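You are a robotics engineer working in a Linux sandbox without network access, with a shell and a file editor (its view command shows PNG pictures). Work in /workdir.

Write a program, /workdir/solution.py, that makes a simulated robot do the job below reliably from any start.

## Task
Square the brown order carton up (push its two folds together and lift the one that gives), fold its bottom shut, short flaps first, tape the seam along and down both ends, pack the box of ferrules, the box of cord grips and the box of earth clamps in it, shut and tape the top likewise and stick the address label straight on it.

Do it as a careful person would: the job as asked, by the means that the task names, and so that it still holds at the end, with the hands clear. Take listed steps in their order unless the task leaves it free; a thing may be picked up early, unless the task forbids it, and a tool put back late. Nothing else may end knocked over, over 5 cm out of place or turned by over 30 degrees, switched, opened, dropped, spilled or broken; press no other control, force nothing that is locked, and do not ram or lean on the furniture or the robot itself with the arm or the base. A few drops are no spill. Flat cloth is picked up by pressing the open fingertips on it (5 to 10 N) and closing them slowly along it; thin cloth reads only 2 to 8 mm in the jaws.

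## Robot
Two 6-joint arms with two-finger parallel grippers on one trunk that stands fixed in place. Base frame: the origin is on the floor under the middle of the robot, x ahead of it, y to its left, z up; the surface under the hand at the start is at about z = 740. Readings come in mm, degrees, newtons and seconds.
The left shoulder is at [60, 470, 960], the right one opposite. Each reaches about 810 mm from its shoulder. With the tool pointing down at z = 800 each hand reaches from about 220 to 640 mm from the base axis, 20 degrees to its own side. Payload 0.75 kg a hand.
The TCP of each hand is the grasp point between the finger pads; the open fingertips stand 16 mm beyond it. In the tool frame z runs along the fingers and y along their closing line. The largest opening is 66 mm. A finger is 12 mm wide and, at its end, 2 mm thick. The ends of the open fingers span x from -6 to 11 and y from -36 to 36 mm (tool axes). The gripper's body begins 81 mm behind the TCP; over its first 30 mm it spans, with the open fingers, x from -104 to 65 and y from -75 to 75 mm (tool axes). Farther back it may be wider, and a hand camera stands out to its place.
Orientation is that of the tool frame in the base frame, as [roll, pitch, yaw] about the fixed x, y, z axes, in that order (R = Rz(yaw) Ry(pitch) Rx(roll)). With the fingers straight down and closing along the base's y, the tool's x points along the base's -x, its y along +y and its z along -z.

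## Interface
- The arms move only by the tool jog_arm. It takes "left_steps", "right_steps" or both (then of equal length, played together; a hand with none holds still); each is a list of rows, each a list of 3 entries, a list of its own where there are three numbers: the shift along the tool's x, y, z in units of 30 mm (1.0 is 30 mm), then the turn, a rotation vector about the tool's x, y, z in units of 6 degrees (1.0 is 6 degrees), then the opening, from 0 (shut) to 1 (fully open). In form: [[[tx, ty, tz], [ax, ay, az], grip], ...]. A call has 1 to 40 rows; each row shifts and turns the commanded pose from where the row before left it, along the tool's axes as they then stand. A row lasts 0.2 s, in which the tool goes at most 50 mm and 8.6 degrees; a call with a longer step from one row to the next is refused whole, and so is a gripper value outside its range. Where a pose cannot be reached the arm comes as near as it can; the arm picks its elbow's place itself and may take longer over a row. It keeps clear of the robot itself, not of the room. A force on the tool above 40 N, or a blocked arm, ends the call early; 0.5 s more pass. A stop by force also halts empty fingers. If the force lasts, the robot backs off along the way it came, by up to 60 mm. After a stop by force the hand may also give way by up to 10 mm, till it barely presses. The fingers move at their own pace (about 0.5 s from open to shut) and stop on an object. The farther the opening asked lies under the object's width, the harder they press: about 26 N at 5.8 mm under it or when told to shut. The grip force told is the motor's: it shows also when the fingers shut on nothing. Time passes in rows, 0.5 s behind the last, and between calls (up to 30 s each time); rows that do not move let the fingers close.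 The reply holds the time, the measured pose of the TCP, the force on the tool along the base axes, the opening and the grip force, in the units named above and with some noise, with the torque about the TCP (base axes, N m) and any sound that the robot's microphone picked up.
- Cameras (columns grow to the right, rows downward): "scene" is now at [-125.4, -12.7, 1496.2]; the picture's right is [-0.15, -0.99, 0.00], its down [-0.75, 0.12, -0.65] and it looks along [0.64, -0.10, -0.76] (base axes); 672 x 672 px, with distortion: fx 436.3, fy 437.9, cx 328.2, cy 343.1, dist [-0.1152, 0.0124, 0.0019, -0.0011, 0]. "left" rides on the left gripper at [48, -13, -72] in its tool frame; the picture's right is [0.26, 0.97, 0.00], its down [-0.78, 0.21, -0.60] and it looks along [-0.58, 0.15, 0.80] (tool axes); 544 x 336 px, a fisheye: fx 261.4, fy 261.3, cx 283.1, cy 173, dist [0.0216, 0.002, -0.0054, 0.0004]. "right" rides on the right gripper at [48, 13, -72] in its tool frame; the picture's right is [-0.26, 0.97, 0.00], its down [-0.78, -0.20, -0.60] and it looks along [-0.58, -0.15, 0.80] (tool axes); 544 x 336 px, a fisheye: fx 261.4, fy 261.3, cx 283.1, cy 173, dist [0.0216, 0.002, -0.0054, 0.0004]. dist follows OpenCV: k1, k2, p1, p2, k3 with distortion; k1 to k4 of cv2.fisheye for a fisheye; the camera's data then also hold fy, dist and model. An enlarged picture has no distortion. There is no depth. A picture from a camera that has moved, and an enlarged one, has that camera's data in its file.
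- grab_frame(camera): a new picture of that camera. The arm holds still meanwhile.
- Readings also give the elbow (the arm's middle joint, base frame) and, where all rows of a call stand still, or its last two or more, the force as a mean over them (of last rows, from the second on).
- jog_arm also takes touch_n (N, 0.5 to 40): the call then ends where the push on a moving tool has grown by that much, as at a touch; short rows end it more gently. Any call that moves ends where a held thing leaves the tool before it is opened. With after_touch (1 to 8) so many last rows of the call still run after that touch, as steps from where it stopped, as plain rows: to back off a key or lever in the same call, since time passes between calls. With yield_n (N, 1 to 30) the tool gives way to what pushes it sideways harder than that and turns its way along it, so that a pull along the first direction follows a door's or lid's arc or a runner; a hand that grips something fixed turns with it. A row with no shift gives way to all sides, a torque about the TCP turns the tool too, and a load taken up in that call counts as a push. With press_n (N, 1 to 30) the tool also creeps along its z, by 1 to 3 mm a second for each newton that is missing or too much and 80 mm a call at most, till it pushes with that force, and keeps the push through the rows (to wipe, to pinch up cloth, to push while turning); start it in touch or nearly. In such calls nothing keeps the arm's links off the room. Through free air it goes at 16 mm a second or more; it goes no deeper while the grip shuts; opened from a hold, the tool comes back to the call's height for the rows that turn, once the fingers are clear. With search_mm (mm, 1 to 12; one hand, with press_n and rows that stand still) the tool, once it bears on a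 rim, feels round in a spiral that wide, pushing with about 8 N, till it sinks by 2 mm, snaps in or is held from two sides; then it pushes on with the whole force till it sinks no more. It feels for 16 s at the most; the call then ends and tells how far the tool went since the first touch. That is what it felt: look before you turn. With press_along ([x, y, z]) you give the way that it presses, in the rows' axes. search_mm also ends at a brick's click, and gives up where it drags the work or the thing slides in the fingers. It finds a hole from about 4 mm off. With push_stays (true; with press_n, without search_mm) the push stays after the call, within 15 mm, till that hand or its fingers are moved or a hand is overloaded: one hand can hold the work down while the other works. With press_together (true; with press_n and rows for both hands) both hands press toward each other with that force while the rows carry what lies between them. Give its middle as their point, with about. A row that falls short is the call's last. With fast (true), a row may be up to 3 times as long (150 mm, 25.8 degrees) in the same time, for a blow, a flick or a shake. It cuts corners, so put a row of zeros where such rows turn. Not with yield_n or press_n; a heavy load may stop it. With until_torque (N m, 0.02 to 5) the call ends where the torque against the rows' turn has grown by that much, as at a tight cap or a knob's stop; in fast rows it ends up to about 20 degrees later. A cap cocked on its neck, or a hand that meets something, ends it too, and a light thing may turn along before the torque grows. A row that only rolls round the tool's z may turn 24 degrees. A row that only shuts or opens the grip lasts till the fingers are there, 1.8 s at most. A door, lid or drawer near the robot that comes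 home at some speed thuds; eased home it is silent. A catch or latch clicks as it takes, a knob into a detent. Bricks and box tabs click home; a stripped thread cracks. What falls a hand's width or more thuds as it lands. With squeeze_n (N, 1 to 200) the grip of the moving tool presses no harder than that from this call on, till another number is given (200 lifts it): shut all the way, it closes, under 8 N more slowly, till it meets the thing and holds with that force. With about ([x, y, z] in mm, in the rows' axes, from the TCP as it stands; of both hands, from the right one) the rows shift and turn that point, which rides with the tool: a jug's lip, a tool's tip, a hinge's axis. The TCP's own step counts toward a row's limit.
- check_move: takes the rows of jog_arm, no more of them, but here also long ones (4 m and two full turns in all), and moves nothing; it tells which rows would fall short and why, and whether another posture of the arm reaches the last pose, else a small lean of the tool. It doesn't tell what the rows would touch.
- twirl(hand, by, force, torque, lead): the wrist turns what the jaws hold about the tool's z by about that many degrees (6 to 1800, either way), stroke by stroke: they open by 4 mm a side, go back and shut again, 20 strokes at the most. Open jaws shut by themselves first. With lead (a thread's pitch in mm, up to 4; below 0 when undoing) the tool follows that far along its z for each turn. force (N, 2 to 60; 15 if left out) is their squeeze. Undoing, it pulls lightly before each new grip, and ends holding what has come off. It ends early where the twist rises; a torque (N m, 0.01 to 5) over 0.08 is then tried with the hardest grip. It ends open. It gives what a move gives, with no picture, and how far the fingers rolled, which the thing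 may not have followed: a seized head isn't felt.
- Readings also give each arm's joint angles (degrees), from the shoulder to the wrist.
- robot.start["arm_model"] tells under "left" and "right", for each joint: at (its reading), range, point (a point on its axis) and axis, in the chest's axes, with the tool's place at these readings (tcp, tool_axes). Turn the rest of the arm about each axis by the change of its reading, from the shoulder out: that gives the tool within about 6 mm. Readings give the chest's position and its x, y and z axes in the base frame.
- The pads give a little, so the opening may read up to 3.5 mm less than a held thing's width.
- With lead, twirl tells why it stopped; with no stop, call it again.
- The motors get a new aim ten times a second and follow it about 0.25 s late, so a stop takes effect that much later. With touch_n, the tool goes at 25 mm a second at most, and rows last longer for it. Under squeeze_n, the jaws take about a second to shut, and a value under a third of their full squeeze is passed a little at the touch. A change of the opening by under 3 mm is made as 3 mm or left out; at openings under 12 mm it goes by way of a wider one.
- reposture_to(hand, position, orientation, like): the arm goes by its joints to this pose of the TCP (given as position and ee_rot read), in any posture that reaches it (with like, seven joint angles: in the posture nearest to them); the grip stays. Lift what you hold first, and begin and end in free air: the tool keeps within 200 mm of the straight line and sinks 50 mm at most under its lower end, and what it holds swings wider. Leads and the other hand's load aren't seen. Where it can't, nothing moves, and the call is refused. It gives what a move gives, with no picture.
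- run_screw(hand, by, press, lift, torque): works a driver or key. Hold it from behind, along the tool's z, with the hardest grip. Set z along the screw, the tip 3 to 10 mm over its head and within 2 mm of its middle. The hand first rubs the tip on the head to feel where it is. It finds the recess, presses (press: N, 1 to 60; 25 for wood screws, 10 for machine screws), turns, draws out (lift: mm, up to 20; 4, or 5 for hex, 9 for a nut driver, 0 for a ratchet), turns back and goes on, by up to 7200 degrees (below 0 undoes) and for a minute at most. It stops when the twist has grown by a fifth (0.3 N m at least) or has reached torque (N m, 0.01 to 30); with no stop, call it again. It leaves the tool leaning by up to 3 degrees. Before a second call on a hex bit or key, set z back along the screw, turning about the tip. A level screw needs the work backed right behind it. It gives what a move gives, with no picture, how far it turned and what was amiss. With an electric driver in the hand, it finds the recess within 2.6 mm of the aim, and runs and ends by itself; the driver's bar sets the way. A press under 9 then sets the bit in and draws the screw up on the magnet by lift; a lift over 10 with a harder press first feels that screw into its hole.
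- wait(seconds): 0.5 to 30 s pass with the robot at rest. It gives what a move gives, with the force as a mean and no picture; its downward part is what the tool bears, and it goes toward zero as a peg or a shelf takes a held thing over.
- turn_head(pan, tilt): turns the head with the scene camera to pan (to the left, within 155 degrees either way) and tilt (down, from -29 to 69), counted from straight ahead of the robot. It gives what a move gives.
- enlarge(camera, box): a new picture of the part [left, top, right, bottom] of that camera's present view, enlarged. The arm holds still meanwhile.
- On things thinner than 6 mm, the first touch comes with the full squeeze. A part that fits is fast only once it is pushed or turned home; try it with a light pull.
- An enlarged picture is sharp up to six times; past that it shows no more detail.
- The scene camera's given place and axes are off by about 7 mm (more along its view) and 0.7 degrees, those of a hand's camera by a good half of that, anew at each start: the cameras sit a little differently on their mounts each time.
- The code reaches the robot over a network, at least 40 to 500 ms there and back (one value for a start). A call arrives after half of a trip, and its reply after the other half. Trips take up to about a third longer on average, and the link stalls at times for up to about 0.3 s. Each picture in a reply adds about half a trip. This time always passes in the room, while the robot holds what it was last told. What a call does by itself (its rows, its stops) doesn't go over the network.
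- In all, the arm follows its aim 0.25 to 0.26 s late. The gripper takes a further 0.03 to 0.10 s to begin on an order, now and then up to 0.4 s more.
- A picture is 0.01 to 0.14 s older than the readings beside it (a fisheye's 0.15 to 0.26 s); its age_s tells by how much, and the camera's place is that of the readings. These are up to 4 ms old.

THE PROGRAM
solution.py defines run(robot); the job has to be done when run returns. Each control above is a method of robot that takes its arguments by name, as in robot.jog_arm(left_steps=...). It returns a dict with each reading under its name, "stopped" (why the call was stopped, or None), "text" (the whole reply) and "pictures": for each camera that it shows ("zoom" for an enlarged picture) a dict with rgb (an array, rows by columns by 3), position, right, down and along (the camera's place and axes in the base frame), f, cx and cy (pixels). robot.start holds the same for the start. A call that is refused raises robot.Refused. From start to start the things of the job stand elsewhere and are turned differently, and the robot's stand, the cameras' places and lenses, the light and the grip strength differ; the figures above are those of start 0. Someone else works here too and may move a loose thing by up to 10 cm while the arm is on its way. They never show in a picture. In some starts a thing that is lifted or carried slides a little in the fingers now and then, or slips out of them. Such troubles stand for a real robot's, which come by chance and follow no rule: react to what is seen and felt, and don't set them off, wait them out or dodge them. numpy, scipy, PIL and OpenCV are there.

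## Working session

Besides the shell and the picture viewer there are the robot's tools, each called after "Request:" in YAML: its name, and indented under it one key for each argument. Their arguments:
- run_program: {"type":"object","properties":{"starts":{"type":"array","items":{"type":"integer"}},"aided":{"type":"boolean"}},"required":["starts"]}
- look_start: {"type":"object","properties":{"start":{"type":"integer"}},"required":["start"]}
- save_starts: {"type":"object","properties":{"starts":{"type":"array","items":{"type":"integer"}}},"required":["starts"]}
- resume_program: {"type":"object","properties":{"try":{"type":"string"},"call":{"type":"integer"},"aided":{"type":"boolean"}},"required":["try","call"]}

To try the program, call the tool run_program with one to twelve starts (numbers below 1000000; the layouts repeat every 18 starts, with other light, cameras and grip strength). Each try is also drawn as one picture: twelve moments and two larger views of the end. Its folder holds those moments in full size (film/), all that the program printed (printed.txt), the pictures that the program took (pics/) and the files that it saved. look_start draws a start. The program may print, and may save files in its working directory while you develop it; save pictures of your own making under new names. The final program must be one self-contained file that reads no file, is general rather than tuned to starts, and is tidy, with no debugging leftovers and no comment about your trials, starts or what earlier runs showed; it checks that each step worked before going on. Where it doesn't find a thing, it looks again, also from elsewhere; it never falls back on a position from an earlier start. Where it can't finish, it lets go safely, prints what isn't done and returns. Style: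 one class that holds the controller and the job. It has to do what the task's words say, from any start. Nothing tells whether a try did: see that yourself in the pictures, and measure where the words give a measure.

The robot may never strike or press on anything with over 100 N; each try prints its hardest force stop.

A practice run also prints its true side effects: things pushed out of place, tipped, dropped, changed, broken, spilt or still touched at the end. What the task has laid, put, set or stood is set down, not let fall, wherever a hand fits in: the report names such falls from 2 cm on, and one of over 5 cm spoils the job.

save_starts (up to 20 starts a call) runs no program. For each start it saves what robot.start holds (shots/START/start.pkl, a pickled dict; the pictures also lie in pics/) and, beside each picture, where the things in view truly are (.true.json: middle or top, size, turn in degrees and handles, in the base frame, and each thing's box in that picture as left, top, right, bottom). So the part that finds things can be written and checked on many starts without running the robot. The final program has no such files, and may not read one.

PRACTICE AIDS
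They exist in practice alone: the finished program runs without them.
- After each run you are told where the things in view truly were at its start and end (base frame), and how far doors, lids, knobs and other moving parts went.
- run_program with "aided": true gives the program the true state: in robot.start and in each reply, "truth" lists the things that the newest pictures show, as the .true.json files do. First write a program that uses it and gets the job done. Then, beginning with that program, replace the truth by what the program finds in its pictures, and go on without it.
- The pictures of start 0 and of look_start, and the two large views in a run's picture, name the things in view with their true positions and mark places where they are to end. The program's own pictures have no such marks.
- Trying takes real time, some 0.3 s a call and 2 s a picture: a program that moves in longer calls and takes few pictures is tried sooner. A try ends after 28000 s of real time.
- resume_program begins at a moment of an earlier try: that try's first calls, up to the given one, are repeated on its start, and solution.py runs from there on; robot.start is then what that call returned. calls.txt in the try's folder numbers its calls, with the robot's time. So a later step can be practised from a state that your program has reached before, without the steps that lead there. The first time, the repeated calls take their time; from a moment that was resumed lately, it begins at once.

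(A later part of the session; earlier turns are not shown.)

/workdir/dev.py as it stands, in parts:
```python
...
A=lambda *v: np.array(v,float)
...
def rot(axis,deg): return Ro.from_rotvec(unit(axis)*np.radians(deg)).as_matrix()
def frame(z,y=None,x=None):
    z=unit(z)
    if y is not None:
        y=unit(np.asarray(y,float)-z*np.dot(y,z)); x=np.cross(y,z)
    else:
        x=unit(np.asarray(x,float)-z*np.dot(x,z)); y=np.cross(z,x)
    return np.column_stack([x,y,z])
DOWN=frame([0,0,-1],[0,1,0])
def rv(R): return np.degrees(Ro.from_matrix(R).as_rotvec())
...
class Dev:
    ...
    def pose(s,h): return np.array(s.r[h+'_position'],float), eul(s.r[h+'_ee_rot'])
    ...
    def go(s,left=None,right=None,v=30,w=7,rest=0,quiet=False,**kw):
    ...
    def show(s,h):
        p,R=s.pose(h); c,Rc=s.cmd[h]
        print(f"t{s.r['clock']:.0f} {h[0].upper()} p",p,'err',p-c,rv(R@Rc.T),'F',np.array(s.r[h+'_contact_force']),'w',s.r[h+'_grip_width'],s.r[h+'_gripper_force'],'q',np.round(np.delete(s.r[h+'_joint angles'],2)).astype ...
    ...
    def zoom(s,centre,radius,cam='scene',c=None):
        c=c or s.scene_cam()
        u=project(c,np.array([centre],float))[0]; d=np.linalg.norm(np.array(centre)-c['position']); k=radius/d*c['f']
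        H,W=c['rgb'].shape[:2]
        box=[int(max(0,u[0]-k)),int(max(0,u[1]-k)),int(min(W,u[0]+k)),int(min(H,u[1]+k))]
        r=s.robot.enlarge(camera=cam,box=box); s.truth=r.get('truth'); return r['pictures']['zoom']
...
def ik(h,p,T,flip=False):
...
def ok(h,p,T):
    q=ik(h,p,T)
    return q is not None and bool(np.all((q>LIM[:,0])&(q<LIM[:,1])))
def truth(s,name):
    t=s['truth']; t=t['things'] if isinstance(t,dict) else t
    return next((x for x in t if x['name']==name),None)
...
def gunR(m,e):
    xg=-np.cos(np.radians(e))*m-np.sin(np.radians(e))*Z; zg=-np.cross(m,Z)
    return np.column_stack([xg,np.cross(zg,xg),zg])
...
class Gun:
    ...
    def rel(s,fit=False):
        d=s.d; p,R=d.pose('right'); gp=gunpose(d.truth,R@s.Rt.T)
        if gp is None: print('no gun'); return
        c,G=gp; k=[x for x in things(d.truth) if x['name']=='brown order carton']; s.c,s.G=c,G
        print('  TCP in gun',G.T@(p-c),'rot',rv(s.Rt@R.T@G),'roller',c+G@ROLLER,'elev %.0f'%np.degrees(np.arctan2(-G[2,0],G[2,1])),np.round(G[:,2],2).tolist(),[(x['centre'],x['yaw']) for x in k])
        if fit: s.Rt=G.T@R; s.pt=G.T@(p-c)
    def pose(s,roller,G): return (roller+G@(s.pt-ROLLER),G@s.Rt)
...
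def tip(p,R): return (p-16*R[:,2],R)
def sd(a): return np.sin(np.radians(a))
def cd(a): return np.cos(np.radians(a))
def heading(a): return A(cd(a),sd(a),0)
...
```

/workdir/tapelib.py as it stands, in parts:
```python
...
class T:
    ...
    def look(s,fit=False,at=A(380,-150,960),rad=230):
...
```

```bash
cd /workdir; cat dev.py; cat tapelib.py; cat solution.py
```

```text
import numpy as np, cv2, json, os, pickle
from scipy.spatial.transform import Rotation as Ro
np.set_printoptions(precision=1, suppress=True, linewidth=200)
A=lambda *v: np.array(v,float)
def unit(v): v=np.asarray(v,float); return v/np.linalg.norm(v)
def rot(axis,deg): return Ro.from_rotvec(unit(axis)*np.radians(deg)).as_matrix()
def frame(z,y=None,x=None):
    z=unit(z)
    if y is not None:
        y=unit(np.asarray(y,float)-z*np.dot(y,z)); x=np.cross(y,z)
    else:
        x=unit(np.asarray(x,float)-z*np.dot(x,z)); y=np.cross(z,x)
    return np.column_stack([x,y,z])
DOWN=frame([0,0,-1],[0,1,0])
def rv(R): return np.degrees(Ro.from_matrix(R).as_rotvec())
def eul(e): return Ro.from_euler('xyz',e,degrees=True).as_matrix()
class Dev:
    def __init__(s,robot):
        s.robot=robot; s.r=robot.start; s.cmd={}; s.g={}; s.n=0
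        for h in ('left','right'):
            s.cmd[h]=s.pose(h); s.g[h]=s.r[h+'_grip_width']/66 if s.r[h+'_gripper_force']<3 else 0
        s.g={h:min(1,max(0,v)) for h,v in s.g.items()}
        if s.r['clock']>0:
            best=None
            for f in os.listdir('/workdir/states'):
                t,a,b=map(float,f[:-4].split('_')); e=abs(t-s.r['clock'])+abs(a-s.r['left_position'][1])+abs(b-s.r['right_position'][0])
                if best is None or e<best[0]: best=(e,f)
            if best[0]<2.5: s.cmd,s.g=pickle.load(open('/workdir/states/'+best[1],'rb'))
            print('state restored' if best[0]<2.5 else 'NO STATE',best)
    def key(s): return '/workdir/states/%.1f_%.0f_%.0f.pkl'%(s.r['clock'],s.r['left_position'][1],s.r['right_position'][0])
    def keep(s): pickle.dump((s.cmd,s.g),open(s.key(),'wb'))
    def pose(s,h): return np.array(s.r[h+'_position'],float), eul(s.r[h+'_ee_rot'])
    def rows(s,h,way,n):
        p,R=s.cmd[h]; g=s.g[h]; out=[]
        for w,k in zip(way,n):
            w=w or (None,None,None)
            p1=p if w[0] is None else np.asarray(w[0],float); R1=R if w[1] is None else w[1]
            if len(w)>2 and w[2] is not None: g=w[2]
            d=rv(R.T@R1)/k; dp=(p1-p)/k
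            for i in range(k):
                out.append([(R.T@dp/30).tolist(),(d/6).tolist(),float(g)])
                R=R@Ro.from_rotvec(np.radians(d)).as_matrix()
            p=p1
        return out,(p,R),g
    def count(s,h,way,v,w):
        p,R=s.cmd[h]; n=[]
        for x in way:
            x=x or (None,None)
            p1=p if x[0] is None else np.asarray(x[0],float); R1=R if x[1] is None else x[1]
            n.append(max(1,int(np.ceil(max(np.linalg.norm(p1-p)/v,np.linalg.norm(rv(R.T@R1))/w)))))
            p,R=p1,R1
        return n
    def go(s,left=None,right=None,v=30,w=7,rest=0,quiet=False,**kw):
        ways={h:(x if isinstance(x,list) else [x]) for h,x in (('left',left),('right',right)) if x is not None}
        m=max(len(x) for x in ways.values())
        ways={h:x+[None]*(m-len(x)+rest) for h,x in ways.items()}
        n=np.max([s.count(h,x,v,w) for h,x in ways.items()],axis=0)
        R={}; full={}
        for h,x in ways.items():
            p_,R_=s.cmd[h]; g_=s.g[h]; full[h]=[]
            for w_ in x:
                w_=w_ or (None,None); p_=p_ if w_[0] is None else w_[0]; R_=R_ if w_[1] is None else w_[1]; g_=w_[2] if len(w_)>2 and w_[2] is not None else g_
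                full[h].append((p_,R_,g_))
        for h,x in ways.items(): R[h],s.cmd[h],s.g[h]=s.rows(h,x,n)
        for i in range(0,int(sum(n)),40):
            s.r=s.robot.jog_arm(**{h+'_steps':x[i:i+40] for h,x in R.items()},**kw)
            extra=[l for l in s.r['text'].split('\n') if not l.startswith(('left_','right_','clock','chest','head','left joints','right joints','truth'))]
            if extra: print('   !',' | '.join(extra).replace('the force on the tool changed by as much as was asked; the commanded pose now lies on the row\'s line, as far along as the tool got','touch')[:300])
            if s.r['stopped'] or 'out of reach' in s.r['text']:
                for h in ways: s.cmd[h]=s.pose(h)
                if 'held thing left' in str(s.r['stopped'])+s.r['text']:
                    import re
                    k=i+int(re.search(r'row (\d+)',s.r['text']).group(1))-1; j=int(np.searchsorted(np.cumsum(n),k,side='right'))
                    rem={h:[(w_ or (None,None)) for w_ in x[j:]] for h,x in full.items()}
                    return s.go(**rem,v=v,w=w,quiet=quiet,**kw)
                break
        if not quiet:
            for h in ways: s.show(h)
        if 'press_n' in kw or 'yield_n' in kw:
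            for h in ways: s.cmd[h]=s.pose(h)
        s.keep()
        return s.r
    def show(s,h):
        p,R=s.pose(h); c,Rc=s.cmd[h]
        print(f"t{s.r['clock']:.0f} {h[0].upper()} p",p,'err',p-c,rv(R@Rc.T),'F',np.array(s.r[h+'_contact_force']),'w',s.r[h+'_grip_width'],s.r[h+'_gripper_force'],'q',np.round(np.delete(s.r[h+'_joint angles'],2)).astype(int))
    def pic(s,cam='scene'):
        r=s.robot.grab_frame(camera=cam); s.truth=r.get('truth'); return r['pictures'][cam]
    def zoom(s,centre,radius,cam='scene',c=None):
        c=c or s.scene_cam()
        u=project(c,np.array([centre],float))[0]; d=np.linalg.norm(np.array(centre)-c['position']); k=radius/d*c['f']
        H,W=c['rgb'].shape[:2]
        box=[int(max(0,u[0]-k)),int(max(0,u[1]-k)),int(min(W,u[0]+k)),int(min(H,u[1]+k))]
        r=s.robot.enlarge(camera=cam,box=box); s.truth=r.get('truth'); return r['pictures']['zoom']
    def scene_cam(s):
        if not hasattr(s,'sc'): s.sc=s.pic()
        return s.sc
    def tell(s,key='carton'):
        t=s.truth; t=t['things'] if isinstance(t,dict) else t
        o=[]
        for x in t or []:
            if key in x['name']:
                nm=x['name'].replace('brown order carton','C')
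                o.append(f"{nm}:{x['now']}" if 'now' in x else f"{nm}:{x.get('centre',x.get('top'))} yaw {x.get('yaw')} tilt {x.get('tilt')}")
        print('   T','; '.join(sorted(x for x in o if 'inside' not in x)).replace('C ','').replace('bottom flap','B').replace('top flap','T').replace('.0',''))
def project(c,P):
    Q=(np.asarray(P,float)-c['position'])@np.array([c['right'],c['down'],c['along']]).T
    x,y=Q[...,0]/Q[...,2],Q[...,1]/Q[...,2]
    if c.get('model')=='radial':
        k1,k2,p1,p2,k3=c['dist']; r2=x*x+y*y; g=1+k1*r2+k2*r2**2+k3*r2**3
        x,y=x*g+2*p1*x*y+p2*(r2+2*x*x),y*g+p1*(r2+2*y*y)+2*p2*x*y
    elif c.get('model')=='fisheye':
        r=np.hypot(Q[...,0],Q[...,1]); t=np.arctan2(r,Q[...,2]); k=c['dist']
        td=t*(1+k[0]*t**2+k[1]*t**4+k[2]*t**6+k[3]*t**8); x,y=Q[...,0]/r*td,Q[...,1]/r*td
    return np.stack([c['f']*x+c['cx'],c.get('fy',c['f'])*y+c['cy']],-1)
def ray(c,uv):
    uv=np.asarray(uv,float).reshape(-1,1,2)
    K=np.array([[c['f'],0,c['cx']],[0,c.get('fy',c['f']),c['cy']],[0,0,1]])
    if c.get('model')=='radial': n=cv2.undistortPoints(uv,K,np.array(c['dist'],float))
    elif c.get('model')=='fisheye': n=cv2.fisheye.undistortPoints(uv,K,np.array(c['dist'],float))
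    else: n=cv2.undistortPoints(uv,K,None)
    n=n.reshape(-1,2); d=np.c_[n,np.ones(len(n))]@np.array([c['right'],c['down'],c['along']])
    return d/np.linalg.norm(d,axis=1,keepdims=True)
def onz(c,uv,z):
    d=ray(c,uv); p=np.array(c['position']); return p+d*((z-p[2])/d[:,2])[:,None]
def load(f):
    c=json.load(open(f[:-4]+'.json')); c={k:(np.array(v) if isinstance(v,list) else v) for k,v in c.items()}
    c['rgb']=cv2.imread(f)[...,::-1].copy(); return c
def campose(h,eye,target,up):
    sg=1 if h=='right' else -1
    Cr=np.column_stack([A(-0.26*sg,0.97,0),A(-0.78,-0.2*sg,-0.6),A(-0.58,-0.15*sg,0.8)])
    u,_,vt=np.linalg.svd(Cr); Cr=u@vt
    al=unit(np.asarray(target,float)-eye); dn=unit(-np.asarray(up,float)+al*np.dot(up,al)); rt=np.cross(dn,al)
    R=np.column_stack([rt,dn,al])@Cr.T
    return np.asarray(eye,float)-R@A(48,13*sg,-72),R
LIM=A([-175,175],[-104,70],[2,178],[-175,175],[-105,126],[-175,175])
def fk(h,q):
    sg=1 if h=='right' else -1
    R=rot([0,0,1],sg*q[0]); p=A(60,-470*sg,960)
    R=R@rot([0,1,0],q[1]); e=p+R@A(60,0,300)
    R=R@rot([0,1,0],q[2]-90); w=e+R@A(300,0,0)
    R=R@rot([1,0,0],sg*q[3])@rot([0,1,0],q[4])@rot([1,0,0],sg*q[5])
    T=R@np.column_stack([[0,0,-1],[0,1,0],[1,0,0]])
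    return w+199.7*T[:,2],T,e,w
def ik(h,p,T,flip=False):
    sg=1 if h=='right' else -1
    w=np.asarray(p,float)-199.7*T[:,2]-A(60,-470*sg,960)
    az=np.degrees(np.arctan2(w[1],w[0])); r=np.hypot(w[0],w[1]); D=np.hypot(r,w[2]); a=np.hypot(60,300)
    if D>a+300-0.5: return None
    el=np.degrees(np.arctan2(w[2],r)); b=np.degrees(np.arccos((a*a+D*D-300**2)/(2*a*D))); g=np.degrees(np.arccos((a*a+300**2-D*D)/(2*a*300)))
    q2=90-(el+b)-np.degrees(np.arctan2(60,300)); pitch=-(el+b)+(180-g); q3=pitch-q2+90
    M=(rot([0,0,1],az)@rot([0,1,0],pitch)).T@T@np.column_stack([[0,0,-1],[0,1,0],[1,0,0]]).T
    q4,q5,q6=Ro.from_matrix(M).as_euler('XYX',degrees=True)
    if flip: q4,q5,q6=(q4+360)%360-180,-q5,(q6+360)%360-180
    return A(sg*az,q2,q3,sg*q4,q5,sg*q6)
def ok(h,p,T):
    q=ik(h,p,T)
    return q is not None and bool(np.all((q>LIM[:,0])&(q<LIM[:,1])))
def truth(s,name):
    t=s['truth']; t=t['things'] if isinstance(t,dict) else t
    return next((x for x in t if x['name']==name),None)
def _q(s,h): return np.delete(s.r[h+'_joint angles'],2).astype(float)
def _jway(s,h,p,R,g=None,flip=False,q6=None):
    q0=ik(h,*s.cmd[h],flip=s.q(h)[4]<0); qm=s.q(h)
    if q0 is None: q0=qm
    q0=q0+360*np.round((qm-q0)/360); q1=ik(h,p,R,flip)
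    assert q1 is not None and np.all((q1>LIM[:,0])&(q1<LIM[:,1])),(h,q1)
    n=int(max(2,np.max(np.abs(q1-q0)/A(4,4,5,7,7,7))))+1
    return [fk(h,q0+(q1-q0)*t)[:2]+(g,) for t in np.linspace(0,1,n+1)[1:]]
def _goq(s,left=None,right=None,flip=False,**kw):
    ways={h:s.jway(h,*x,flip=flip) for h,x in (('left',left),('right',right)) if x is not None}
    return s.go(**ways,v=45,w=8.4,**kw)
Dev.q=_q; Dev.jway=_jway; Dev.goq=_goq
def ortho(c,o,ex,ey,xr,yr,s=3,grid=20,gamma=0.8):
    xx,yy=np.meshgrid(np.arange(xr[0],xr[1],1/s),np.arange(yr[1],yr[0],-1/s))
    P=np.asarray(o,float)+xx[...,None]*np.asarray(ex,float)+yy[...,None]*np.asarray(ey,float)
    uv=project(c,P).astype(np.float32)
    im=cv2.remap(c['rgb'][...,::-1].copy(),uv[...,0],uv[...,1],cv2.INTER_LINEAR)
    im=(255*(im/255.)**gamma).astype(np.uint8)
    if grid:
        ov=im.copy()
        for x in range(int(np.ceil(xr[0]/grid))*grid,int(xr[1]),grid):
            k=int((x-xr[0])*s); cv2.line(ov,(k,0),(k,im.shape[0]),(255,0,0),1); cv2.putText(im,str(x),(k,12),0,.4,(0,0,255)); cv2.putText(ov,str(x),(k,12),0,.4,(0,0,255))
        for y in range(int(np.ceil(yr[0]/grid))*grid,int(yr[1]),grid):
            k=int((yr[1]-y)*s); cv2.line(ov,(0,k),(im.shape[1],k),(255,0,0),1); cv2.putText(im,str(y),(0,k),0,.4,(0,0,255)); cv2.putText(ov,str(y),(0,k),0,.4,(0,0,255))
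        im=cv2.addWeighted(im,.6,ov,.4,0)
    return im
Z=A(0,0,1); X=A(1,0,0); Y=A(0,1,0)
def _log(s):
    with open('log.pkl','ab') as f: pickle.dump(({h:(s.cmd[h][0].copy(),s.cmd[h][1].copy()) for h in s.cmd},{k:v for k,v in s.r.items() if k not in('pictures','truth')}),f)
_go0=Dev.go
def _go(s,*a,**k):
    r=_go0(s,*a,**k); _log(s); return r
Dev.go=_go
def readlog(f):
    o=[]
    with open(f,'rb') as g:
        while 1:
            try: o.append(pickle.load(g))
            except EOFError: return o
def things(t): return t['things'] if isinstance(t,dict) else (t or [])
def gunpose(t,guess):
    from scipy.optimize import least_squares
    g=next((x for x in things(t) if 'gun' in x['name']),None)
    if g is None: return None
    c=A(*g['centre']); hd=A(*g['handles'][0])
    def res(v):
        R=Ro.from_rotvec(v).as_matrix()@guess
        tilt=np.degrees(np.arccos(np.clip(R[2,2],-1,1))); yaw=np.degrees(np.arctan2(R[1,0],R[0,0]))
        return np.r_[R@A(-94,-16,0)+c-hd,tilt-g['tilt'],((yaw-g['yaw']+180)%360-180)*np.hypot(R[0,0],R[1,0]),v*.3]
    v=least_squares(res,np.zeros(3)).x
    return c,Ro.from_rotvec(v).as_matrix()@guess
ROLLER=A(141.5,-50.5,0)
def gunR(m,e):
    xg=-np.cos(np.radians(e))*m-np.sin(np.radians(e))*Z; zg=-np.cross(m,Z)
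    return np.column_stack([xg,np.cross(zg,xg),zg])
def viewpose(h,eye,target):
    best=None; al=unit(np.asarray(target,float)-eye)
    for a in range(0,360,15):
        up=rot(al,a)@unit(Z-al*al[2]); p,R=campose(h,np.asarray(eye,float),target,up); q=ik(h,p,R)
        if q is None or not ok(h,p,R): continue
        c=abs(q[3])+abs(q[5])+(200 if abs(q[4])<15 else 0)+(500 if min(p[2],(p+R@A(-104,0,-100))[2])<800 else 0)
        if best is None or c<best[0]: best=(c,p,R)
    return best[1:]
class Gun:
    def __init__(s,d):
        s.d=d; a=np.radians(38); s.Rt=frame(A(np.sin(a),0,-np.cos(a)),x=-X); s.pt=A(-46,-16,0)
    def rel(s,fit=False):
        d=s.d; p,R=d.pose('right'); gp=gunpose(d.truth,R@s.Rt.T)
        if gp is None: print('no gun'); return
        c,G=gp; k=[x for x in things(d.truth) if x['name']=='brown order carton']; s.c,s.G=c,G
        print('  TCP in gun',G.T@(p-c),'rot',rv(s.Rt@R.T@G),'roller',c+G@ROLLER,'elev %.0f'%np.degrees(np.arctan2(-G[2,0],G[2,1])),np.round(G[:,2],2).tolist(),[(x['centre'],x['yaw']) for x in k])
        if fit: s.Rt=G.T@R; s.pt=G.T@(p-c)
    def pose(s,roller,G): return (roller+G@(s.pt-ROLLER),G@s.Rt)
def _hzoom(s,cam,centre,radius):
    p,R=s.pose(cam); sg=1 if cam=='right' else -1
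    Cr=np.column_stack([A(-0.26*sg,0.97,0),A(-0.78,-0.2*sg,-0.6),A(-0.58,-0.15*sg,0.8)]); C=R@Cr
    c=dict(position=p+R@A(48,13*sg,-72),right=C[:,0],down=C[:,1],along=C[:,2],f=261.4,cx=283,cy=173,model='fisheye',dist=[0,0,0,0],rgb=np.zeros((336,544)))
    return s.zoom(centre,radius,cam,c)
Dev.hzoom=_hzoom
def jac(h,q):
    p,T,_,_=fk(h,q); J=np.zeros((6,6))
    for i in range(6):
        dq=np.zeros(6); dq[i]=1e-3; p2,T2,_,_=fk(h,q+dq); J[:3,i]=(p2-p)/1000/np.radians(1e-3); J[3:,i]=rv(T2@T.T)/1e-3
    return J
KJ=A(75,270,110,58,70,8)
def loaded(h,p,R,F,flip=False):
    q=ik(h,p,R,flip); assert q is not None,(h,p)
    dq=np.degrees(jac(h,q)[:3].T@np.asarray(F,float)/KJ)
    return fk(h,q+dq)[:2]
def tip(p,R): return (p-16*R[:,2],R)
def sd(a): return np.sin(np.radians(a))
def cd(a): return np.cos(np.radians(a))
def heading(a): return A(cd(a),sd(a),0)
def _tipat(s,h): p,R=s.pose(h); return p+16*R[:,2]
Dev.tipat=_tipat
def _carton(s):
    T={x['name'].replace('brown order carton','').strip():x for x in things(s.truth) if 'brown order carton' in x['name']}
    th=T['left wall']['now'] if 'left wall' in T else 180-T['back wall']['now'] if 'back wall' in T else None
    c=T.get(''); print('   C theta',th,c and (c['centre'],c['yaw'],c['tilt']),{k.replace(' flap','').replace('bottom','B').replace('top','T'):v['now'] for k,v in T.items() if 'flap' in k and abs(v['now'])>1})
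    return th,c,T
Dev.carton=_carton
def _box(s):
    th,c,T=s.carton()
    k=T['inside']; C=A(*k['top']); return C,k['yaw'],T
Dev.box=_box
def _brief(s,h='right'):
    p,R=s.pose(h); print(f"t{s.r['clock']:.0f} {h[0]} err",p-s.cmd[h][0],'F',np.array(s.r[h+'_contact_force']),'w',s.r[h+'_grip_width'],end='')
Dev.brief=_brief

def _stand(s,z=919,at=A(390,-160,900),r=250,show=True):
    if show: s.brief()
    s.zoom(at,r); th,c,T=s.carton()
    a=heading(c['yaw']+180); C=A(*c['centre'])+72*heading(c['yaw']+90); C[2]=z
    return C,a,np.cross(Z,a)
Dev.stand=_stand
def _hz(s,cam,box):
    r=s.robot.enlarge(camera=cam,box=box); s.truth=r.get('truth'); return r['pictures']['zoom']
Dev.hz=_hz
def branch(h,p,R,q4):
    q=ik(h,p,R)
    if q is None: return None
    return q if abs((q[3]-q4+180)%360-180)<=90 else ik(h,p,R,True)
def gunway(G,P,m,e0,q4,lam=0.15):
    best=None
    for e in e0+np.arange(-20,20.01,0.25):
        p,R=G.pose(P,gunR(m,e)); q=branch('right',p,R,q4)
        if q is None: continue
        c=(e-e0)**2+lam*max(0,abs(q[3]-q4)-15)**2
        if best is None or c<best[0]: best=(c,e,p,R,q)
    return best[1:]
def singular(G,C,a):
    best=None
    for s in range(-100,111,5):
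      for e in range(20,70,1):
        q=ik('right',*G.pose(C+s*a,gunR(-a,e)))
        if q is not None and (best is None or q[4]<best[0]): best=(q[4],s,e)
    return best
def singular(G,C,a):
    from scipy.optimize import minimize
    def f(v):
        q=ik('right',*G.pose(C+v[0]*a,gunR(-a,v[1]))); return 999 if q is None else q[4]**2
    r=minimize(f,A(40,40),method='Nelder-Mead',options=dict(initial_simplex=[[40,40],[70,40],[40,50]],xatol=.05,fatol=1e-4))
    return r.x[0],r.x[1],r.fun**.5
from dev import *
class T:
    def __init__(s,robot,top=927):
        s.d=Dev(robot); s.G=Gun(s.d); s.top=top
        s.G.pt,s.G.Rt,s.k=pickle.load(open('/workdir/v/g.pkl','rb'))
    def look(s,fit=False,at=A(380,-150,960),rad=230):
        d,G=s.d,s.G
        d.zoom(at,rad)
        T={x['name'].replace('brown order carton','').strip():x for x in things(d.truth)}
        c=T['']; a=heading(c['yaw']+180); b=np.cross(Z,a); C=A(*c['centre'])-72*b; C[2]=s.top
        p,R=d.pose('right'); c,Gm=gunpose(d.truth,R@G.Rt.T)
        if fit: G.Rt=Gm.T@R; G.pt=Gm.T@(p-c)
        r=np.array([a,b,Z])@(c+Gm@ROLLER-C)
        print('   roller',r,'e %.0f'%np.degrees(np.arctan2(-Gm[2,0],Gm[2,1])),'yaw %.0f roll %.0f'%(57.3*Gm[:,2]@a,57.3*Gm[2,2]),'C',C[:2],T['']['yaw'],'dq',d.q('right')-branch('right',*d.cmd['right'],d.q('right')[3]))
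        s.C,s.a,s.b,s.r=C,a,b,r
        return r
    def at(s,x,z,e):
        k=s.k; return s.G.pose(s.C+(x+k[0])*s.a+k[1]*s.b+(z+k[2])*Z,gunR(-s.a,e))
    def to(s,x,z,e,v=8,w=3): s.d.go(right=s.at(x,z,e),v=v,w=w,rest=2,quiet=True)
    def step(s,x,z,e):
        s.to(x,z,e); r=s.look(); s.k[1]-=r[1]*0.7
import sys; sys.path.insert(0,'/workdir')
from tapelib import *
def run(robot):
    t=T(robot); d=t.d; r=t.look(True); a,b=t.a,t.b
    p,R=d.cmd['right']; Gm=R@t.G.Rt.T; t.k=np.array([a,b,Z])@(p+Gm@(ROLLER-t.G.pt)-t.C)-r; print(t.k)
    t.step(-130,-20,14)
    for x in (-118,-112,-106): t.step(x,-20,14)
    for z in (-32,-44,-56,-68,-80): t.step(-106,z,14)
    t.to(-170,-50,20); t.look(); 
```

```bash
cd /workdir; ls runs/067_start3 runs/067_start3/film runs/067_start3/pics | head -60; tail -5 runs/067_start3/calls.txt; cat runs/067_start3/printed.txt | tail -30
```

```text
runs/067_start3:
calls.txt
film
film.png
log.pkl
pics
printed.txt
solution.py

runs/067_start3/film:
00_399s.png
01_399s.png
02_424s.png
03_424s.png
04_424s.png
05_433s.png
06_433s.png
07_457s.png
08_457s.png
09_457s.png
10_457s.png
11_457s.png

runs/067_start3/pics:
299_scene.json
299_scene.png
300_zoom.json
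300_zoom.png
302_zoom.json
302_zoom.png
304_zoom.json
304_zoom.png
306_zoom.json
306_zoom.png
308_zoom.json
308_zoom.png
310_zoom.json
310_zoom.png
312_zoom.json
312_zoom.png
314_zoom.json
314_zoom.png
316_zoom.json
316_zoom.png
318_zoom.json
318_zoom.png
321_zoom.json
321_zoom.png
254 451.3 s enlarge
255 453.1 s jog_arm
256 453.4 s enlarge
257 456.8 s jog_arm
258 457.1 s enlarge
state restored (0.799999999999983, '433.1_-78_139.pkl')
   roller [-118.6   -0.7   -9.1] e 22 yaw -11 roll 5 C [ 395.8 -143.2] 167.0 dq [ 0.5  0.4  0.8 -0.6 -0.5  1.8]
[1.8 2.2 4.8]
   roller [-125.8   -1.2  -20.3] e 14 yaw -1 roll -1 C [ 395.8 -143.2] 167.0 dq [-0.2  0.7 -0.1 -0.3 -0.5  1.3]
   roller [-116.    -0.4  -22. ] e 14 yaw -1 roll 0 C [ 395.8 -143.2] 167.0 dq [ 0.4  1.5 -0.1 -0.3 -0.9  1.7]
   roller [-115.8    0.7  -25.2] e 14 yaw -0 roll -0 C [ 395.8 -143.2] 167.0 dq [ 1.1  1.8 -0.1 -0.4 -1.1  2.2]
   ! heard: rip
   roller [-117.     5.3  -28.9] e 16 yaw 1 roll -1 C [ 395.8 -143.2] 167.0 dq [ 1.6  1.9 -0.3 -0.5 -0.9  2.4]
   roller [-116.     1.8  -36.5] e 17 yaw 1 roll -1 C [ 395.8 -143.2] 167.0 dq [ 1.2  0.5 -0.3 -0.6 -0.4  2.3]
   ! heard: rip
   roller [-116.4    0.2  -49.7] e 18 yaw -0 roll -2 C [ 395.8 -143.2] 167.0 dq [ 1.1  0.5 -0.2 -0.8 -0.5  2.5]
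   roller [-115.5   -1.7  -61.5] e 17 yaw -0 roll -1 C [ 395.8 -143.2] 167.0 dq [ 1.1  0.7 -0.3 -0.9 -0.5  2.5]
   roller [-115.7   -0.7  -73.5] e 17 yaw -0 roll -1 C [ 395.8 -143.2] 167.0 dq [ 1.1  0.5 -0.1 -0.9 -0.4  2.1]
   roller [-116.6   -0.7  -87.7] e 18 yaw -0 roll -1 C [ 395.8 -143.2] 167.0 dq [ 1.2  0.6 -0.1 -1.  -0.5  2.2]
   roller [-166.3   -8.5  -62.4] e 22 yaw -2 roll 0 C [ 395.8 -143.2] 167.0 dq [-0.2  2.2  0.6 -0.8 -0.8  2.1]
```

View /workdir/start0/pics/000_scene.png

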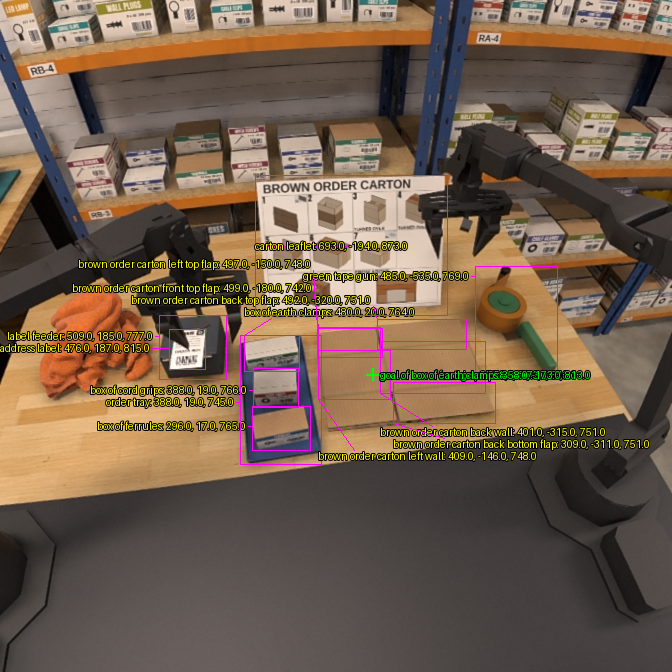

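View /workdir/runs/067_start3/film.png

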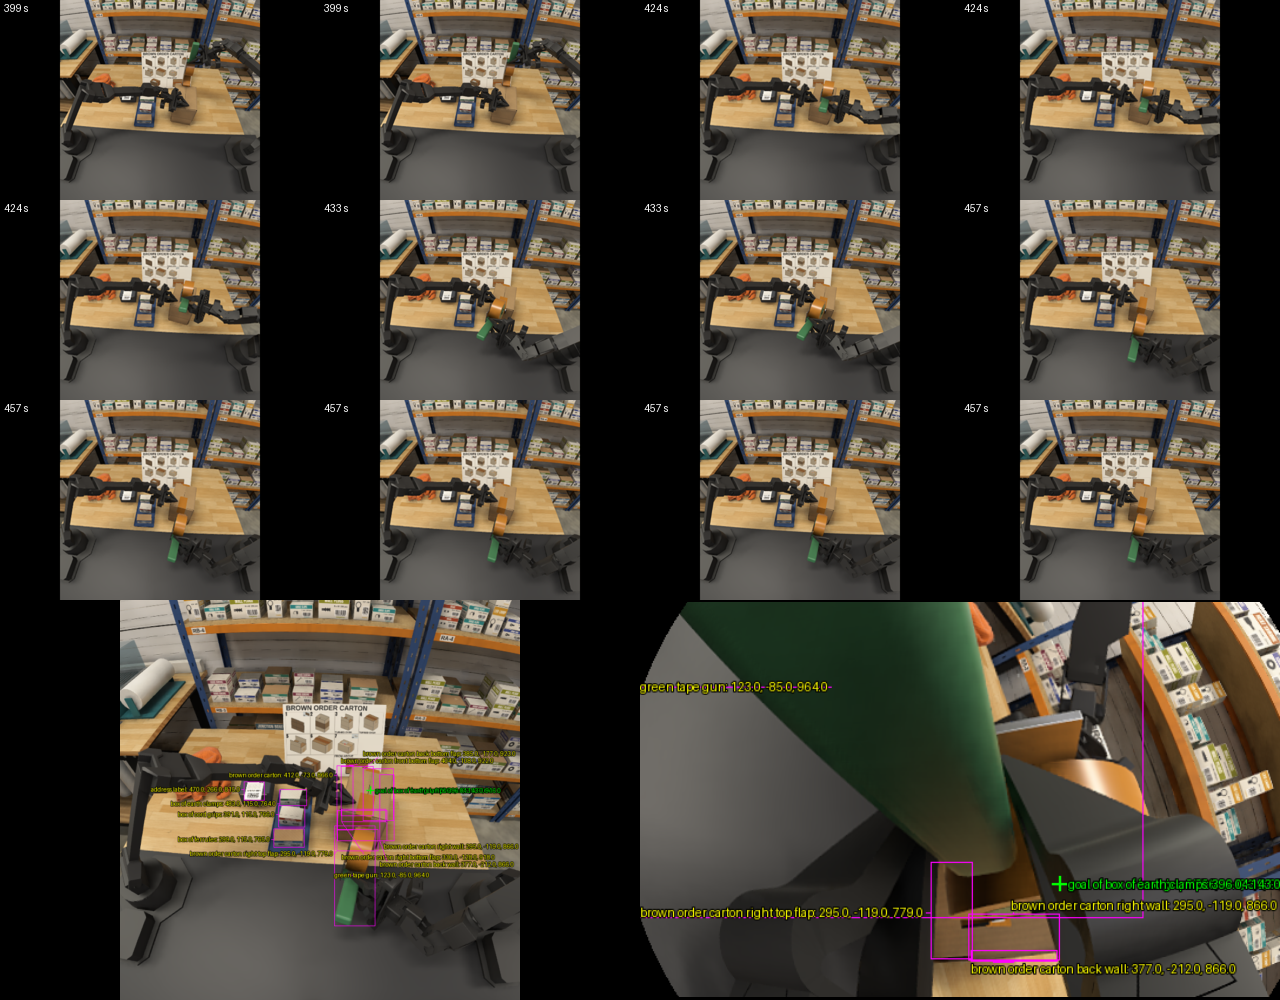

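```bash
cd /workdir; cat runs/044_start3/solution.py; echo ------; cat runs/057_start3/solution.py; echo -----; cat runs/055_start3/solution.py; echo ----; cat runs/052_start3/solution.py
```

```text
import sys; sys.path.insert(0,'/workdir')
from dev import *
def run(robot):
    d=Dev(robot)
    def look():
        d.zoom(A(350,-170,880),270); return d.carton()
    th,c,T=look()
    u=heading(c['yaw']); n=np.cross(Z,u); C=A(*c['centre'])+72*Z+70*cd(th)*u
    b=15; t=20
    R0=frame(n*cd(b)-u*sd(b),y=-Z)
    def at(C,ph,yaw=0,t=t,back=0,off=0):
        M=rot(Z,yaw)@rot(-u,ph); H=C+M@(-55.5*n+72*Z); B=M@rot(-u,t)
        return tip(H-B@(n*45+Z*off)-back*(B@R0)[:,2],B@R0)
    d.goq(right=(A(200,-200,1020),at(C,0,t=45)[1],1))
    d.goq(right=at(C,0,back=45,off=10)+(1,)); look()
    d.go(right=at(C,0,off=10),v=10,rest=1); look()
    d.go(right=[at(C,0)+(0,),None,None],v=4,rest=2); look()
    def path(ph): return A(C[0]+50*ph/90,C[1],740+125.5*sd(ph)+73.5*cd(ph)+3)
    for a in (0,30,60):
        d.go(right=[at(path(ph),ph) for ph in range(a+5,a+31,5)],v=15,w=4,rest=2); look()
    d.go(right=at(path(90)+25*Z,90),v=8,rest=3); look()
    d.go(right=[at(path(90)+25*Z,90,-y) for y in range(10,91,10)],v=15,w=4,rest=3); look()
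    d.go(right=at(path(90)-3*Z,90,-90),v=6,rest=2); look()
    d.go(right=at(path(90)-3*Z,90,-90,t=0),v=6,rest=2); look()
    d.go(right=[(None,None,.6),None,at(path(90),90,-90,t=0,back=70)],v=10,rest=2); look()
------
import sys; sys.path.insert(0,'/workdir')
from dev import *
def run(robot):
    d=Dev(robot); look=d.stand
    C,a,b=look(927)
    d.go(right=(A(300,-330,1080),DOWN,1),quiet=True)
    Rg=rot(Z,3); o=A(511,-467,769); G=Gun(d)
    d.goq(right=(o+Rg@(G.pt+A(-30,0,110)),Rg@G.Rt,1),quiet=True)
    d.goq(left=viewpose('left',A(400,130,1000),A(400,-144,960)),quiet=True)
    d.go(right=[(o+Rg@(G.pt+A(-25,0,40)),None),(o+Rg@(G.pt+A(0,0,-2)),None)],v=10,rest=3)
    d.pic('right')
    d.go(right=(None,None,0),rest=4)
    d.pic('right')
    d.go(right=(o+Rg@(G.pt+A(0,0,200)),None),v=10,rest=3)
    d.pic('right')
    d.go(right=G.pose(A(480,-350,1030),gunR(-a,45)),v=15,w=4,rest=3)
    d.pic('right')
    P=C+40*a
    d.go(right=G.pose(P+105*Z,gunR(-a,45)),v=15,w=4,rest=3)
    d.zoom(A(380,-180,1000),260); d.pic('right'); d.pic('left')
-----
import sys; sys.path.insert(0,'/workdir')
from dev import *
def run(robot):
    d=Dev(robot); look=d.stand
    for s in (1,-1):
        C,a,b=look(923)
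        i=s*b; ax=np.cross(Z,i); H=C-72*i-25*a
        R0=frame(-Z,x=-a)
        def at(x,z,lean): return tip(H+x*i+z*Z,rot(ax,lean)@R0)
        def edge(ph,dz):
            lean=np.interp(ph,(10,45),(21,35)); e=67-lean; sl=np.interp(ph,(0,55),(16,34))
            return at(70*sd(ph)-sl*cd(e)-3,70*cd(ph)-sl*sd(e)+3+dz,lean)
        d.goq(right=edge(0,30)+(0,),quiet=True)
        d.go(right=edge(0,-10),v=6,rest=1,quiet=True); look()
        d.go(right=[edge(ph,-14) for ph in (5,10,15,20,25,30)],v=4,rest=1,quiet=True); look()
        d.go(right=[edge(ph,-14) for ph in (35,40,45,50,55)],v=4,rest=1,quiet=True); look()
        d.go(right=[at(27,0,24),at(30,-6,12)],v=4,rest=1,quiet=True); look()
        d.go(right=[at(38,-12,5)],v=4,rest=1,quiet=True); look()
        d.go(right=[at(36,30,5),at(30,80,10)],v=10,rest=2,quiet=True)
    C,a,b=look(923); C=C-25*a
    d.go(right=tip(C+80*Z,R0)+(1,),rest=2,quiet=True)
    d.go(right=tip(C-12*Z,R0)+(1,),v=8,rest=2,quiet=True); look()
    d.go(right=tip(C-12*Z,R0)+(.5,),v=8,rest=2,quiet=True); look()
    d.go(right=tip(C+80*Z,R0)+(.5,),v=12,rest=2,quiet=True); look()
----
import sys; sys.path.insert(0,'/workdir')
from dev import *
def run(robot):
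    d=Dev(robot); look=d.stand
    go=lambda way,**k: d.go(right=way,quiet=True,**k)
    C,a,b=look()
    i=-a; H=C-100*i+5*b; R=rot(np.cross(Z,i),-5)@frame(-Z,x=-b); sg=np.sign(R[:,1]@i)
    at=lambda dd,z,w:(H+dd*i+z*Z-R@A(0,sg*w/2,16),R,w/66)
    d.goq(right=at(45,90,66),quiet=True)
    go([at(45,-32,66)],v=10,rest=1)
    go([at(w-8,-32,w) for w in (50,40,30,24,20)],v=5,rest=3); look()
    go([at(45,-32,66),at(45,90,66)],v=10,rest=1)
    for s,top in ((1,35),(-1,50)):
        C,a,b=look(923)
        i=s*b; ax=np.cross(Z,i); H=C-72*i-50*a
        R0=frame(-Z,x=-a); sg=-np.sign(R0[:,1]@i)
        def at(ph,r,al=None,w=0):
            R=rot(ax,ph if al is None else al)@R0
            return (H+r*rot(ax,ph)@Z-R@A(0,sg*w/2,16),R)
        d.goq(right=at(0,90)+(.7,),quiet=True)
        go([at(0,42),(None,None,0),None,None],v=15,rest=2)
        go([at(ph,42) for ph in range(5,top+1,5)],w=5,rest=2); look()
        if s==1:
            go([at(top+3*k,42-k,top-k*3,4*k)+(k*4.5/66+.08,) for k in range(1,7)],w=8,rest=1); look()
            go([at(53+5*k,36,17-k*3,24+5*k)+((35+5*k)/66,) for k in range(1,7)],w=8,rest=1); look()
            go([at(103,37,0,54)],v=6,rest=3); look()
        else:
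            go([at(top,42,top-k*5,66*(k-1)/6)+(min(1,k/6),) for k in range(1,8)],w=8,rest=1); look()
            go([at(60,42,0,66),at(75,40,0,66),at(103,39,0,66)],v=6,rest=3); look()
            go([(C-50*a-6*Z+16*Z,R0,.5)],v=6,rest=3); look()
        go([(d.cmd['right'][0]+100*Z,None)],v=10,rest=2)
    look()
```

```bash
cd /workdir; cat > solution.py <<'E'
import sys; sys.path.insert(0,'/workdir')
from tapelib import *
def run(robot):
    t=T(robot); d=t.d; r=t.look(True); a,b,C=t.a,t.b,t.C; G=t.G
    print(G.pt, rv(G.Rt@Gun(d).Rt.T))
    p,R=d.cmd['left']; d.go(left=[(p+70*Z,R),(p+120*Z+120*Y,R)],v=15)
    p,R=d.cmd['right']; d.go(right=[(p+150*Z,R)],v=15,rest=1)
    Rg=rot(Z,3); o=A(511,-467,769)
    p1,R1=G.pose(A(480,-350,1060),gunR(-X,45)); q=ik('right',p1,R1); print(q,d.q('right'))
    d.r=robot.reposture_to(hand='right',position=p1.tolist(),orientation=Ro.from_matrix(R1).as_euler('xyz',degrees=True).tolist(),like=np.insert(q,2,0).tolist())
    print(d.r['text'][:200]); d.cmd['right']=(p1,R1); d.show('right')
    d.go(right=(o+Rg@(G.pt+A(0,0,150)),Rg@G.Rt),v=20,w=5,rest=2); d.zoom(o+100*Z,200); G.rel(True)
    d.go(right=(o+Rg@(G.pt+A(0,0,40)),Rg@G.Rt),v=15,rest=2); d.zoom(o,200); G.rel()
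    d.go(right=(o+Rg@(G.pt+A(0,0,0)),Rg@G.Rt),v=6,rest=2); d.zoom(o,200); G.rel()
    d.go(right=[(None,None,1),None,None,(o+Rg@(G.pt+A(-25,0,40)),None),(o+Rg@(G.pt+A(-30,0,150)),None)],v=10,rest=1); d.zoom(o,200); print(truth({'truth':d.truth},'green tape gun'))
E
cat > v/hand.py <<'E'
import sys; sys.path.insert(0,'/workdir')
from dev import *
def boxpts(lo,hi,step=10):
    g=[np.linspace(l,h,max(2,int((h-l)/step)+1)) for l,h in zip(lo,hi)]
    return np.array(np.meshgrid(*g)).reshape(3,-1).T
def hand(h,w):
    sg=1 if h=='right' else -1
    P=[boxpts((-20,-75,-111),(20,75,-81)),boxpts((-30,-30,-200),(25,30,-111)),boxpts((35,sg*13-15,-100),(65,sg*13+15,-68)),
       boxpts((-21,-21,-23),(21,21,0))@rot(Y,25).T+A(-82.5,0,-104.6),boxpts((-80,-20,-135),(-30,20,-115))]
    for s in (1,-1):
        for z in np.arange(16,-82,-7.):
            k=16-z
            P.append(A(*[(x,s*(w/2+y),z) for x in (-6-min(k*.4,25),5+k*.18) for y in (k*.1,2+min(k*.42,32))]))
    return np.vstack(P)
if __name__=='__main__':
    C=A(396,-143,865); a=heading(-13); b=np.cross(Z,a)
    for tau in (25,35):
      for h,s in (('left',1),('right',-1)):
        for xs in (1,-1):
          for ph in (-45,0,45):
            R=rot(b,ph)@frame(-s*b*cd(tau)-Z*sd(tau),x=-xs*Z); p,R=tip(C+s*73.5*b,R)
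            P=hand(h,60)@R.T+p
            print(tau,h,xs,ph,ik(h,p,R),ok(h,p,R),'low %.0f'%(P[:,2].min()-865))
E
python3 v/hand.py
```

```text
25 left 1 -45 [ 45.2  44.4  88.1 114.6  41.9 176.8] False low -37
25 left 1 0 [  41.5   50.3   69.5   79.2   54.2 -109.9] True low -23
25 left 1 45 [ 38.5  67.7  39.5  75.2  78.3 -56.8] True low -37
25 left -1 -45 [ 45.2  44.4  88.1 114.6  41.9  -3.2] True low -47
25 left -1 0 [41.5 50.3 69.5 79.2 54.2 70.1] True low -45
25 left -1 45 [ 38.5  67.7  39.5  75.2  78.3 123.2] True low -47
25 right 1 -45 [ 20.5  19.9 146.9 138.2  62.5 141.3] True low -37
25 right 1 0 [  13.3   18.4  135.6  102.2   56.2 -151.8] True low -23
25 right 1 45 [   8.5   29.1  122.3   84.3   73.3 -102.2] True low -37
25 right -1 -45 [ 20.5  19.9 146.9 138.2  62.5 -38.7] True low -47
25 right -1 0 [ 13.3  18.4 135.6 102.2  56.2  28.2] True low -45
25 right -1 45 [  8.5  29.1 122.3  84.3  73.3  77.8] True low -47
35 left 1 -45 [ 48.7  40.2  91.  117.9  29.  176. ] False low -26
35 left 1 0 [ 43.3  48.8  65.5  63.5  52.2 -95.4] True low -5
35 left 1 45 None False low -26
35 left -1 -45 [ 48.7  40.2  91.  117.9  29.   -4. ] True low -34
35 left -1 0 [43.3 48.8 65.5 63.5 52.2 84.6] True low -19
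35 left -1 45 None False low -34
35 right 1 -45 [ 27.9  13.4 148.7 152.4  49.8 138.3] True low -26
35 right 1 0 [  16.6   13.   133.4   91.6   45.5 -137.6] True low -5
35 right 1 45 [  9.9  28.3 115.9  72.8  72.7 -91.6] True low -26
35 right -1 -45 [ 27.9  13.4 148.7 152.4  49.8 -41.7] True low -34
35 right -1 0 [ 16.6  13.  133.4  91.6  45.5  42.4] True low -19
35 right -1 45 [  9.9  28.3 115.9  72.8  72.7  88.4] True low -34
```

Request:
resume_program:
  try: "067_start3"
  call: 258
  aided: true

```text
start 3: the program crashed; ended at 465 s after 5 calls; force stops 0; side effects: oc gun is still touched; picture: runs/068_start3/film.png
truly, at the start (base frame, mm): brown order carton middle [385.0, -100.0, 742.0], turned -75.0 degrees; box of ferrules middle [299.0, 115.0, 765.0], turned -87.0 degrees; brown order carton inside top [337.0, -113.0, 813.0], turned -75.0 degrees; box of cord grips middle [391.0, 115.0, 766.0], turned -94.0 degrees; box of earth clamps middle [483.0, 115.0, 764.0], turned -88.0 degrees; address label middle [470.0, 266.0, 815.0], turned -87.0 degrees; order tray middle [391.0, 115.0, 745.0], turned -90.0 degrees; brown order carton left bottom flap middle [293.0, -93.0, 748.0], turned to 0.0 degrees (shut 90.0, open 0.0); brown order carton front bottom flap middle [297.0, -124.0, 742.0], turned to 0.0 degrees (shut 90.0, open 0.0); brown order carton left wall middle [377.0, -71.0, 748.0], turned to 2.0 degrees (shut 90.0, open 0.0); label feeder middle [503.0, 268.0, 777.0], turned -87.0 degrees; brown order carton left top flap middle [462.0, -48.0, 748.0], turned to 0.0 degrees (shut 90.0, open 0.0); brown order carton back bottom flap middle [333.0, -259.0, 751.0], turned to 0.0 degrees (shut 90.0, open 0.0);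 brown order carton front top flap middle [473.0, -76.0, 742.0], turned to 0.0 degrees (shut 90.0, open 0.0); brown order carton back wall middle [421.0, -235.0, 751.0], turned to 178.0 degrees (shut 90.0, open 0.0); brown order carton back top flap middle [510.0, -211.0, 751.0], turned to 0.0 degrees (shut 90.0, open 0.0)
truly, at the end (base frame, mm): brown order carton middle [412.0, -73.0, 866.0], turned 167.0 degrees; box of ferrules middle [299.0, 115.0, 765.0], turned -87.0 degrees; brown order carton inside top [396.0, -143.0, 916.0], turned 167.0 degrees; box of cord grips middle [391.0, 115.0, 766.0], turned -94.0 degrees; box of earth clamps middle [483.0, 115.0, 764.0], turned -88.0 degrees; address label middle [470.0, 266.0, 815.0], turned -87.0 degrees; green tape gun middle [116.0, -81.0, 1112.0], turned -14.0 degrees; brown order carton front bottom flap middle [404.0, -108.0, 922.0], turned to 90.3 degrees (shut 90.0, open 0.0); brown order carton right bottom flap middle [330.0, -129.0, 918.0], turned to 90.3 degrees (shut 90.0, open 0.0); brown order carton right wall middle [295.0, -120.0, 866.0], turned to 88.9 degrees (shut 90.0, open 0.0); brown order carton back bottom flap middle [385.0, -178.0, 923.0], turned to 88.8 degrees (shut 90.0, open 0.0); brown order carton left bottom flap middle [459.0, -158.0, 918.0], turned to 90.1 degrees (shut 90.0, open 0.0); brown order carton front top flap middle [412.0, -75.0, 775.0], turned to 1.9 degrees (shut 90.0, open 0.0); order tray middle [391.0, 115.0, 745.0], turned -90.0 degrees; brown order carton right top flap middle [295.0, -120.0, 779.0], turned to -0.0 degrees (shut 90.0, open 0.0); brown order carton back wall middle [377.0, -213.0, 866.0], turned to 91.1 degrees (shut 90.0, open 0.0)
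truly, parts that move: brown order carton left bottom flap turns from 90 (shut) to 0 (open) degrees: 0 at the start, 0 to 90.1 on the way, 90.1 at the end; brown order carton front bottom flap turns from 90 (shut) to 0 (open) degrees: 0 at the start, 0 to 90.4 on the way, 90.3 at the end; brown order carton left wall turns from 90 (shut) to 0 (open) degrees: 2 at the start, 2 to 88.9 on the way, 88.9 at the end; brown order carton left top flap turns from 90 (shut) to 0 (open) degrees: 0 at the start, 0 to 0 on the way, 0 at the end; brown order carton back bottom flap turns from 90 (shut) to 0 (open) degrees: 0 at the start, 0 to 89 on the way, 88.8 at the end; brown order carton front top flap turns from 90 (shut) to 0 (open) degrees: 0 at the start, 0 to 2.6 on the way, 1.9 at the end; brown order carton back wall turns from 90 (shut) to 0 (open) degrees: 178 at the start, 91.1 to 178 on the way, 91.1 at the end; brown order carton back top flap turns from 90 (shut) to 0 (open) degrees: 0 at the start, -0.3 to 0 on the way, -0.2 at the end
state restored (0.9000000000000199, '456.8_-78_78.pkl')
   roller [-166.3   -8.5  -62.4] e 22 yaw -2 roll 0 C [ 395.8 -143.2] 167.0 dq [-0.2  2.1  0.6 -0.8 -0.8  2.1]
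[-43.8 -16.2   0.5] [-1.5  8.7  5.8]
t462 L p [ 350.    44.7 1031.1] err [ 1.7 -2.1 -4.4] [0.2 0.6 0. ] F [ 7.  -6.2 -1.2] w 0.0 15.5 q [ 38  13 102  78  53  76]
   ! heard: snap
t465 R p [  71.7  -71.8 1111.6] err [ -3.2  -0.3 -15.4] [-0.6 -0.4 -0.4] F [ 0.4  1.5 -8.5] w 22.2 22.1 q [116 -10 124  90 -67  36]
[-12.9 -21.4 108.   70.5  81.6  41.6] [115.9  -9.6 123.9  89.5 -67.2  36.2]
Traceback (most recent call last):
  File "solution.py", line 10, in run
    d.r=robot.reposture_to(hand='right',position=p1.tolist(),orientation=Ro.from_matrix(R1).as_euler('xyz',degrees=True).tolist(),like=np.insert(q,2,0).tolist())
        ~~~~~~~~~~~~~~~~~~^^^^^^^^^^^^^^^^^^^^^^^^^^^^^^^^^^^^^^^^^^^^^^^^^^^^^^^^^^^^^^^^^^^^^^^^^^^^^^^^^^^^^^^^^^^^^^^^^^^^^^^^^^^^^^^^^^^^^^^^^^^^^^^^^^^^^^^
Refused: it found no way there; nothing moved
```

```bash
cd /workdir; python3 - <<'E'
s=open('solution.py').read()
i=s.index("    d.r=robot.reposture_to"); j=s.index("    d.go(right=(o+Rg@(G.pt+A(0,0,150))")
s=s[:i]+"    d.goq(right=(p1,R1),rest=2)\n"+s[j:]
s+='''    d.goq(right=(A(390,-350,1000),DOWN,0))
    P=C+60*a; P[2]=850
    def at(s,P,gap,ph=0): 
        R=rot(b,ph)@frame(-s*b*cd(30)-Z*sd(30),x=-Z); return tip(P+s*(73.5+gap)*b,R)
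    def both(P,gap,ph=0): return dict(left=at(1,P,gap,ph),right=at(-1,P,gap,ph))
    def look(): d.zoom(A(380,-150,860),250); d.carton()
    d.goq(**both(P+80*Z,60,-20),rest=1)
    d.go(**both(P,15,-20),v=15,rest=2)
    d.go(**both(P,-20,-20),v=4,rest=3); look()
    for k in (20,50,80):
        d.go(**both(P+k*Z-k*.6*a,-20,-20),v=5,rest=3); look()
'''
open('solution.py','w').write(s)
E
python3 - <<'E'
import sys; sys.path.insert(0,'/workdir')
from dev import *
C=A(396,-143,850); a=heading(-13); b=np.cross(Z,a); P=C+60*a
for h,s in (('left',1),('right',-1)):
  for dz,gap in ((80,60),(0,-20)):
    R=rot(b,-20)@frame(-s*b*cd(30)-Z*sd(30),x=-Z); print(ik(h,*tip(P+dz*Z+s*(73.5+gap)*b,R)))
E
```

```text
[  35.4   42.9   68.1   70.3   51.4 -118.2]
[  42.9   58.3   54.3   72.4   44.2 -117.3]
[   1.9    4.9  133.    88.    52.5 -153.4]
[  16.1   22.7  128.2  111.8   46.6 -172.1]
```

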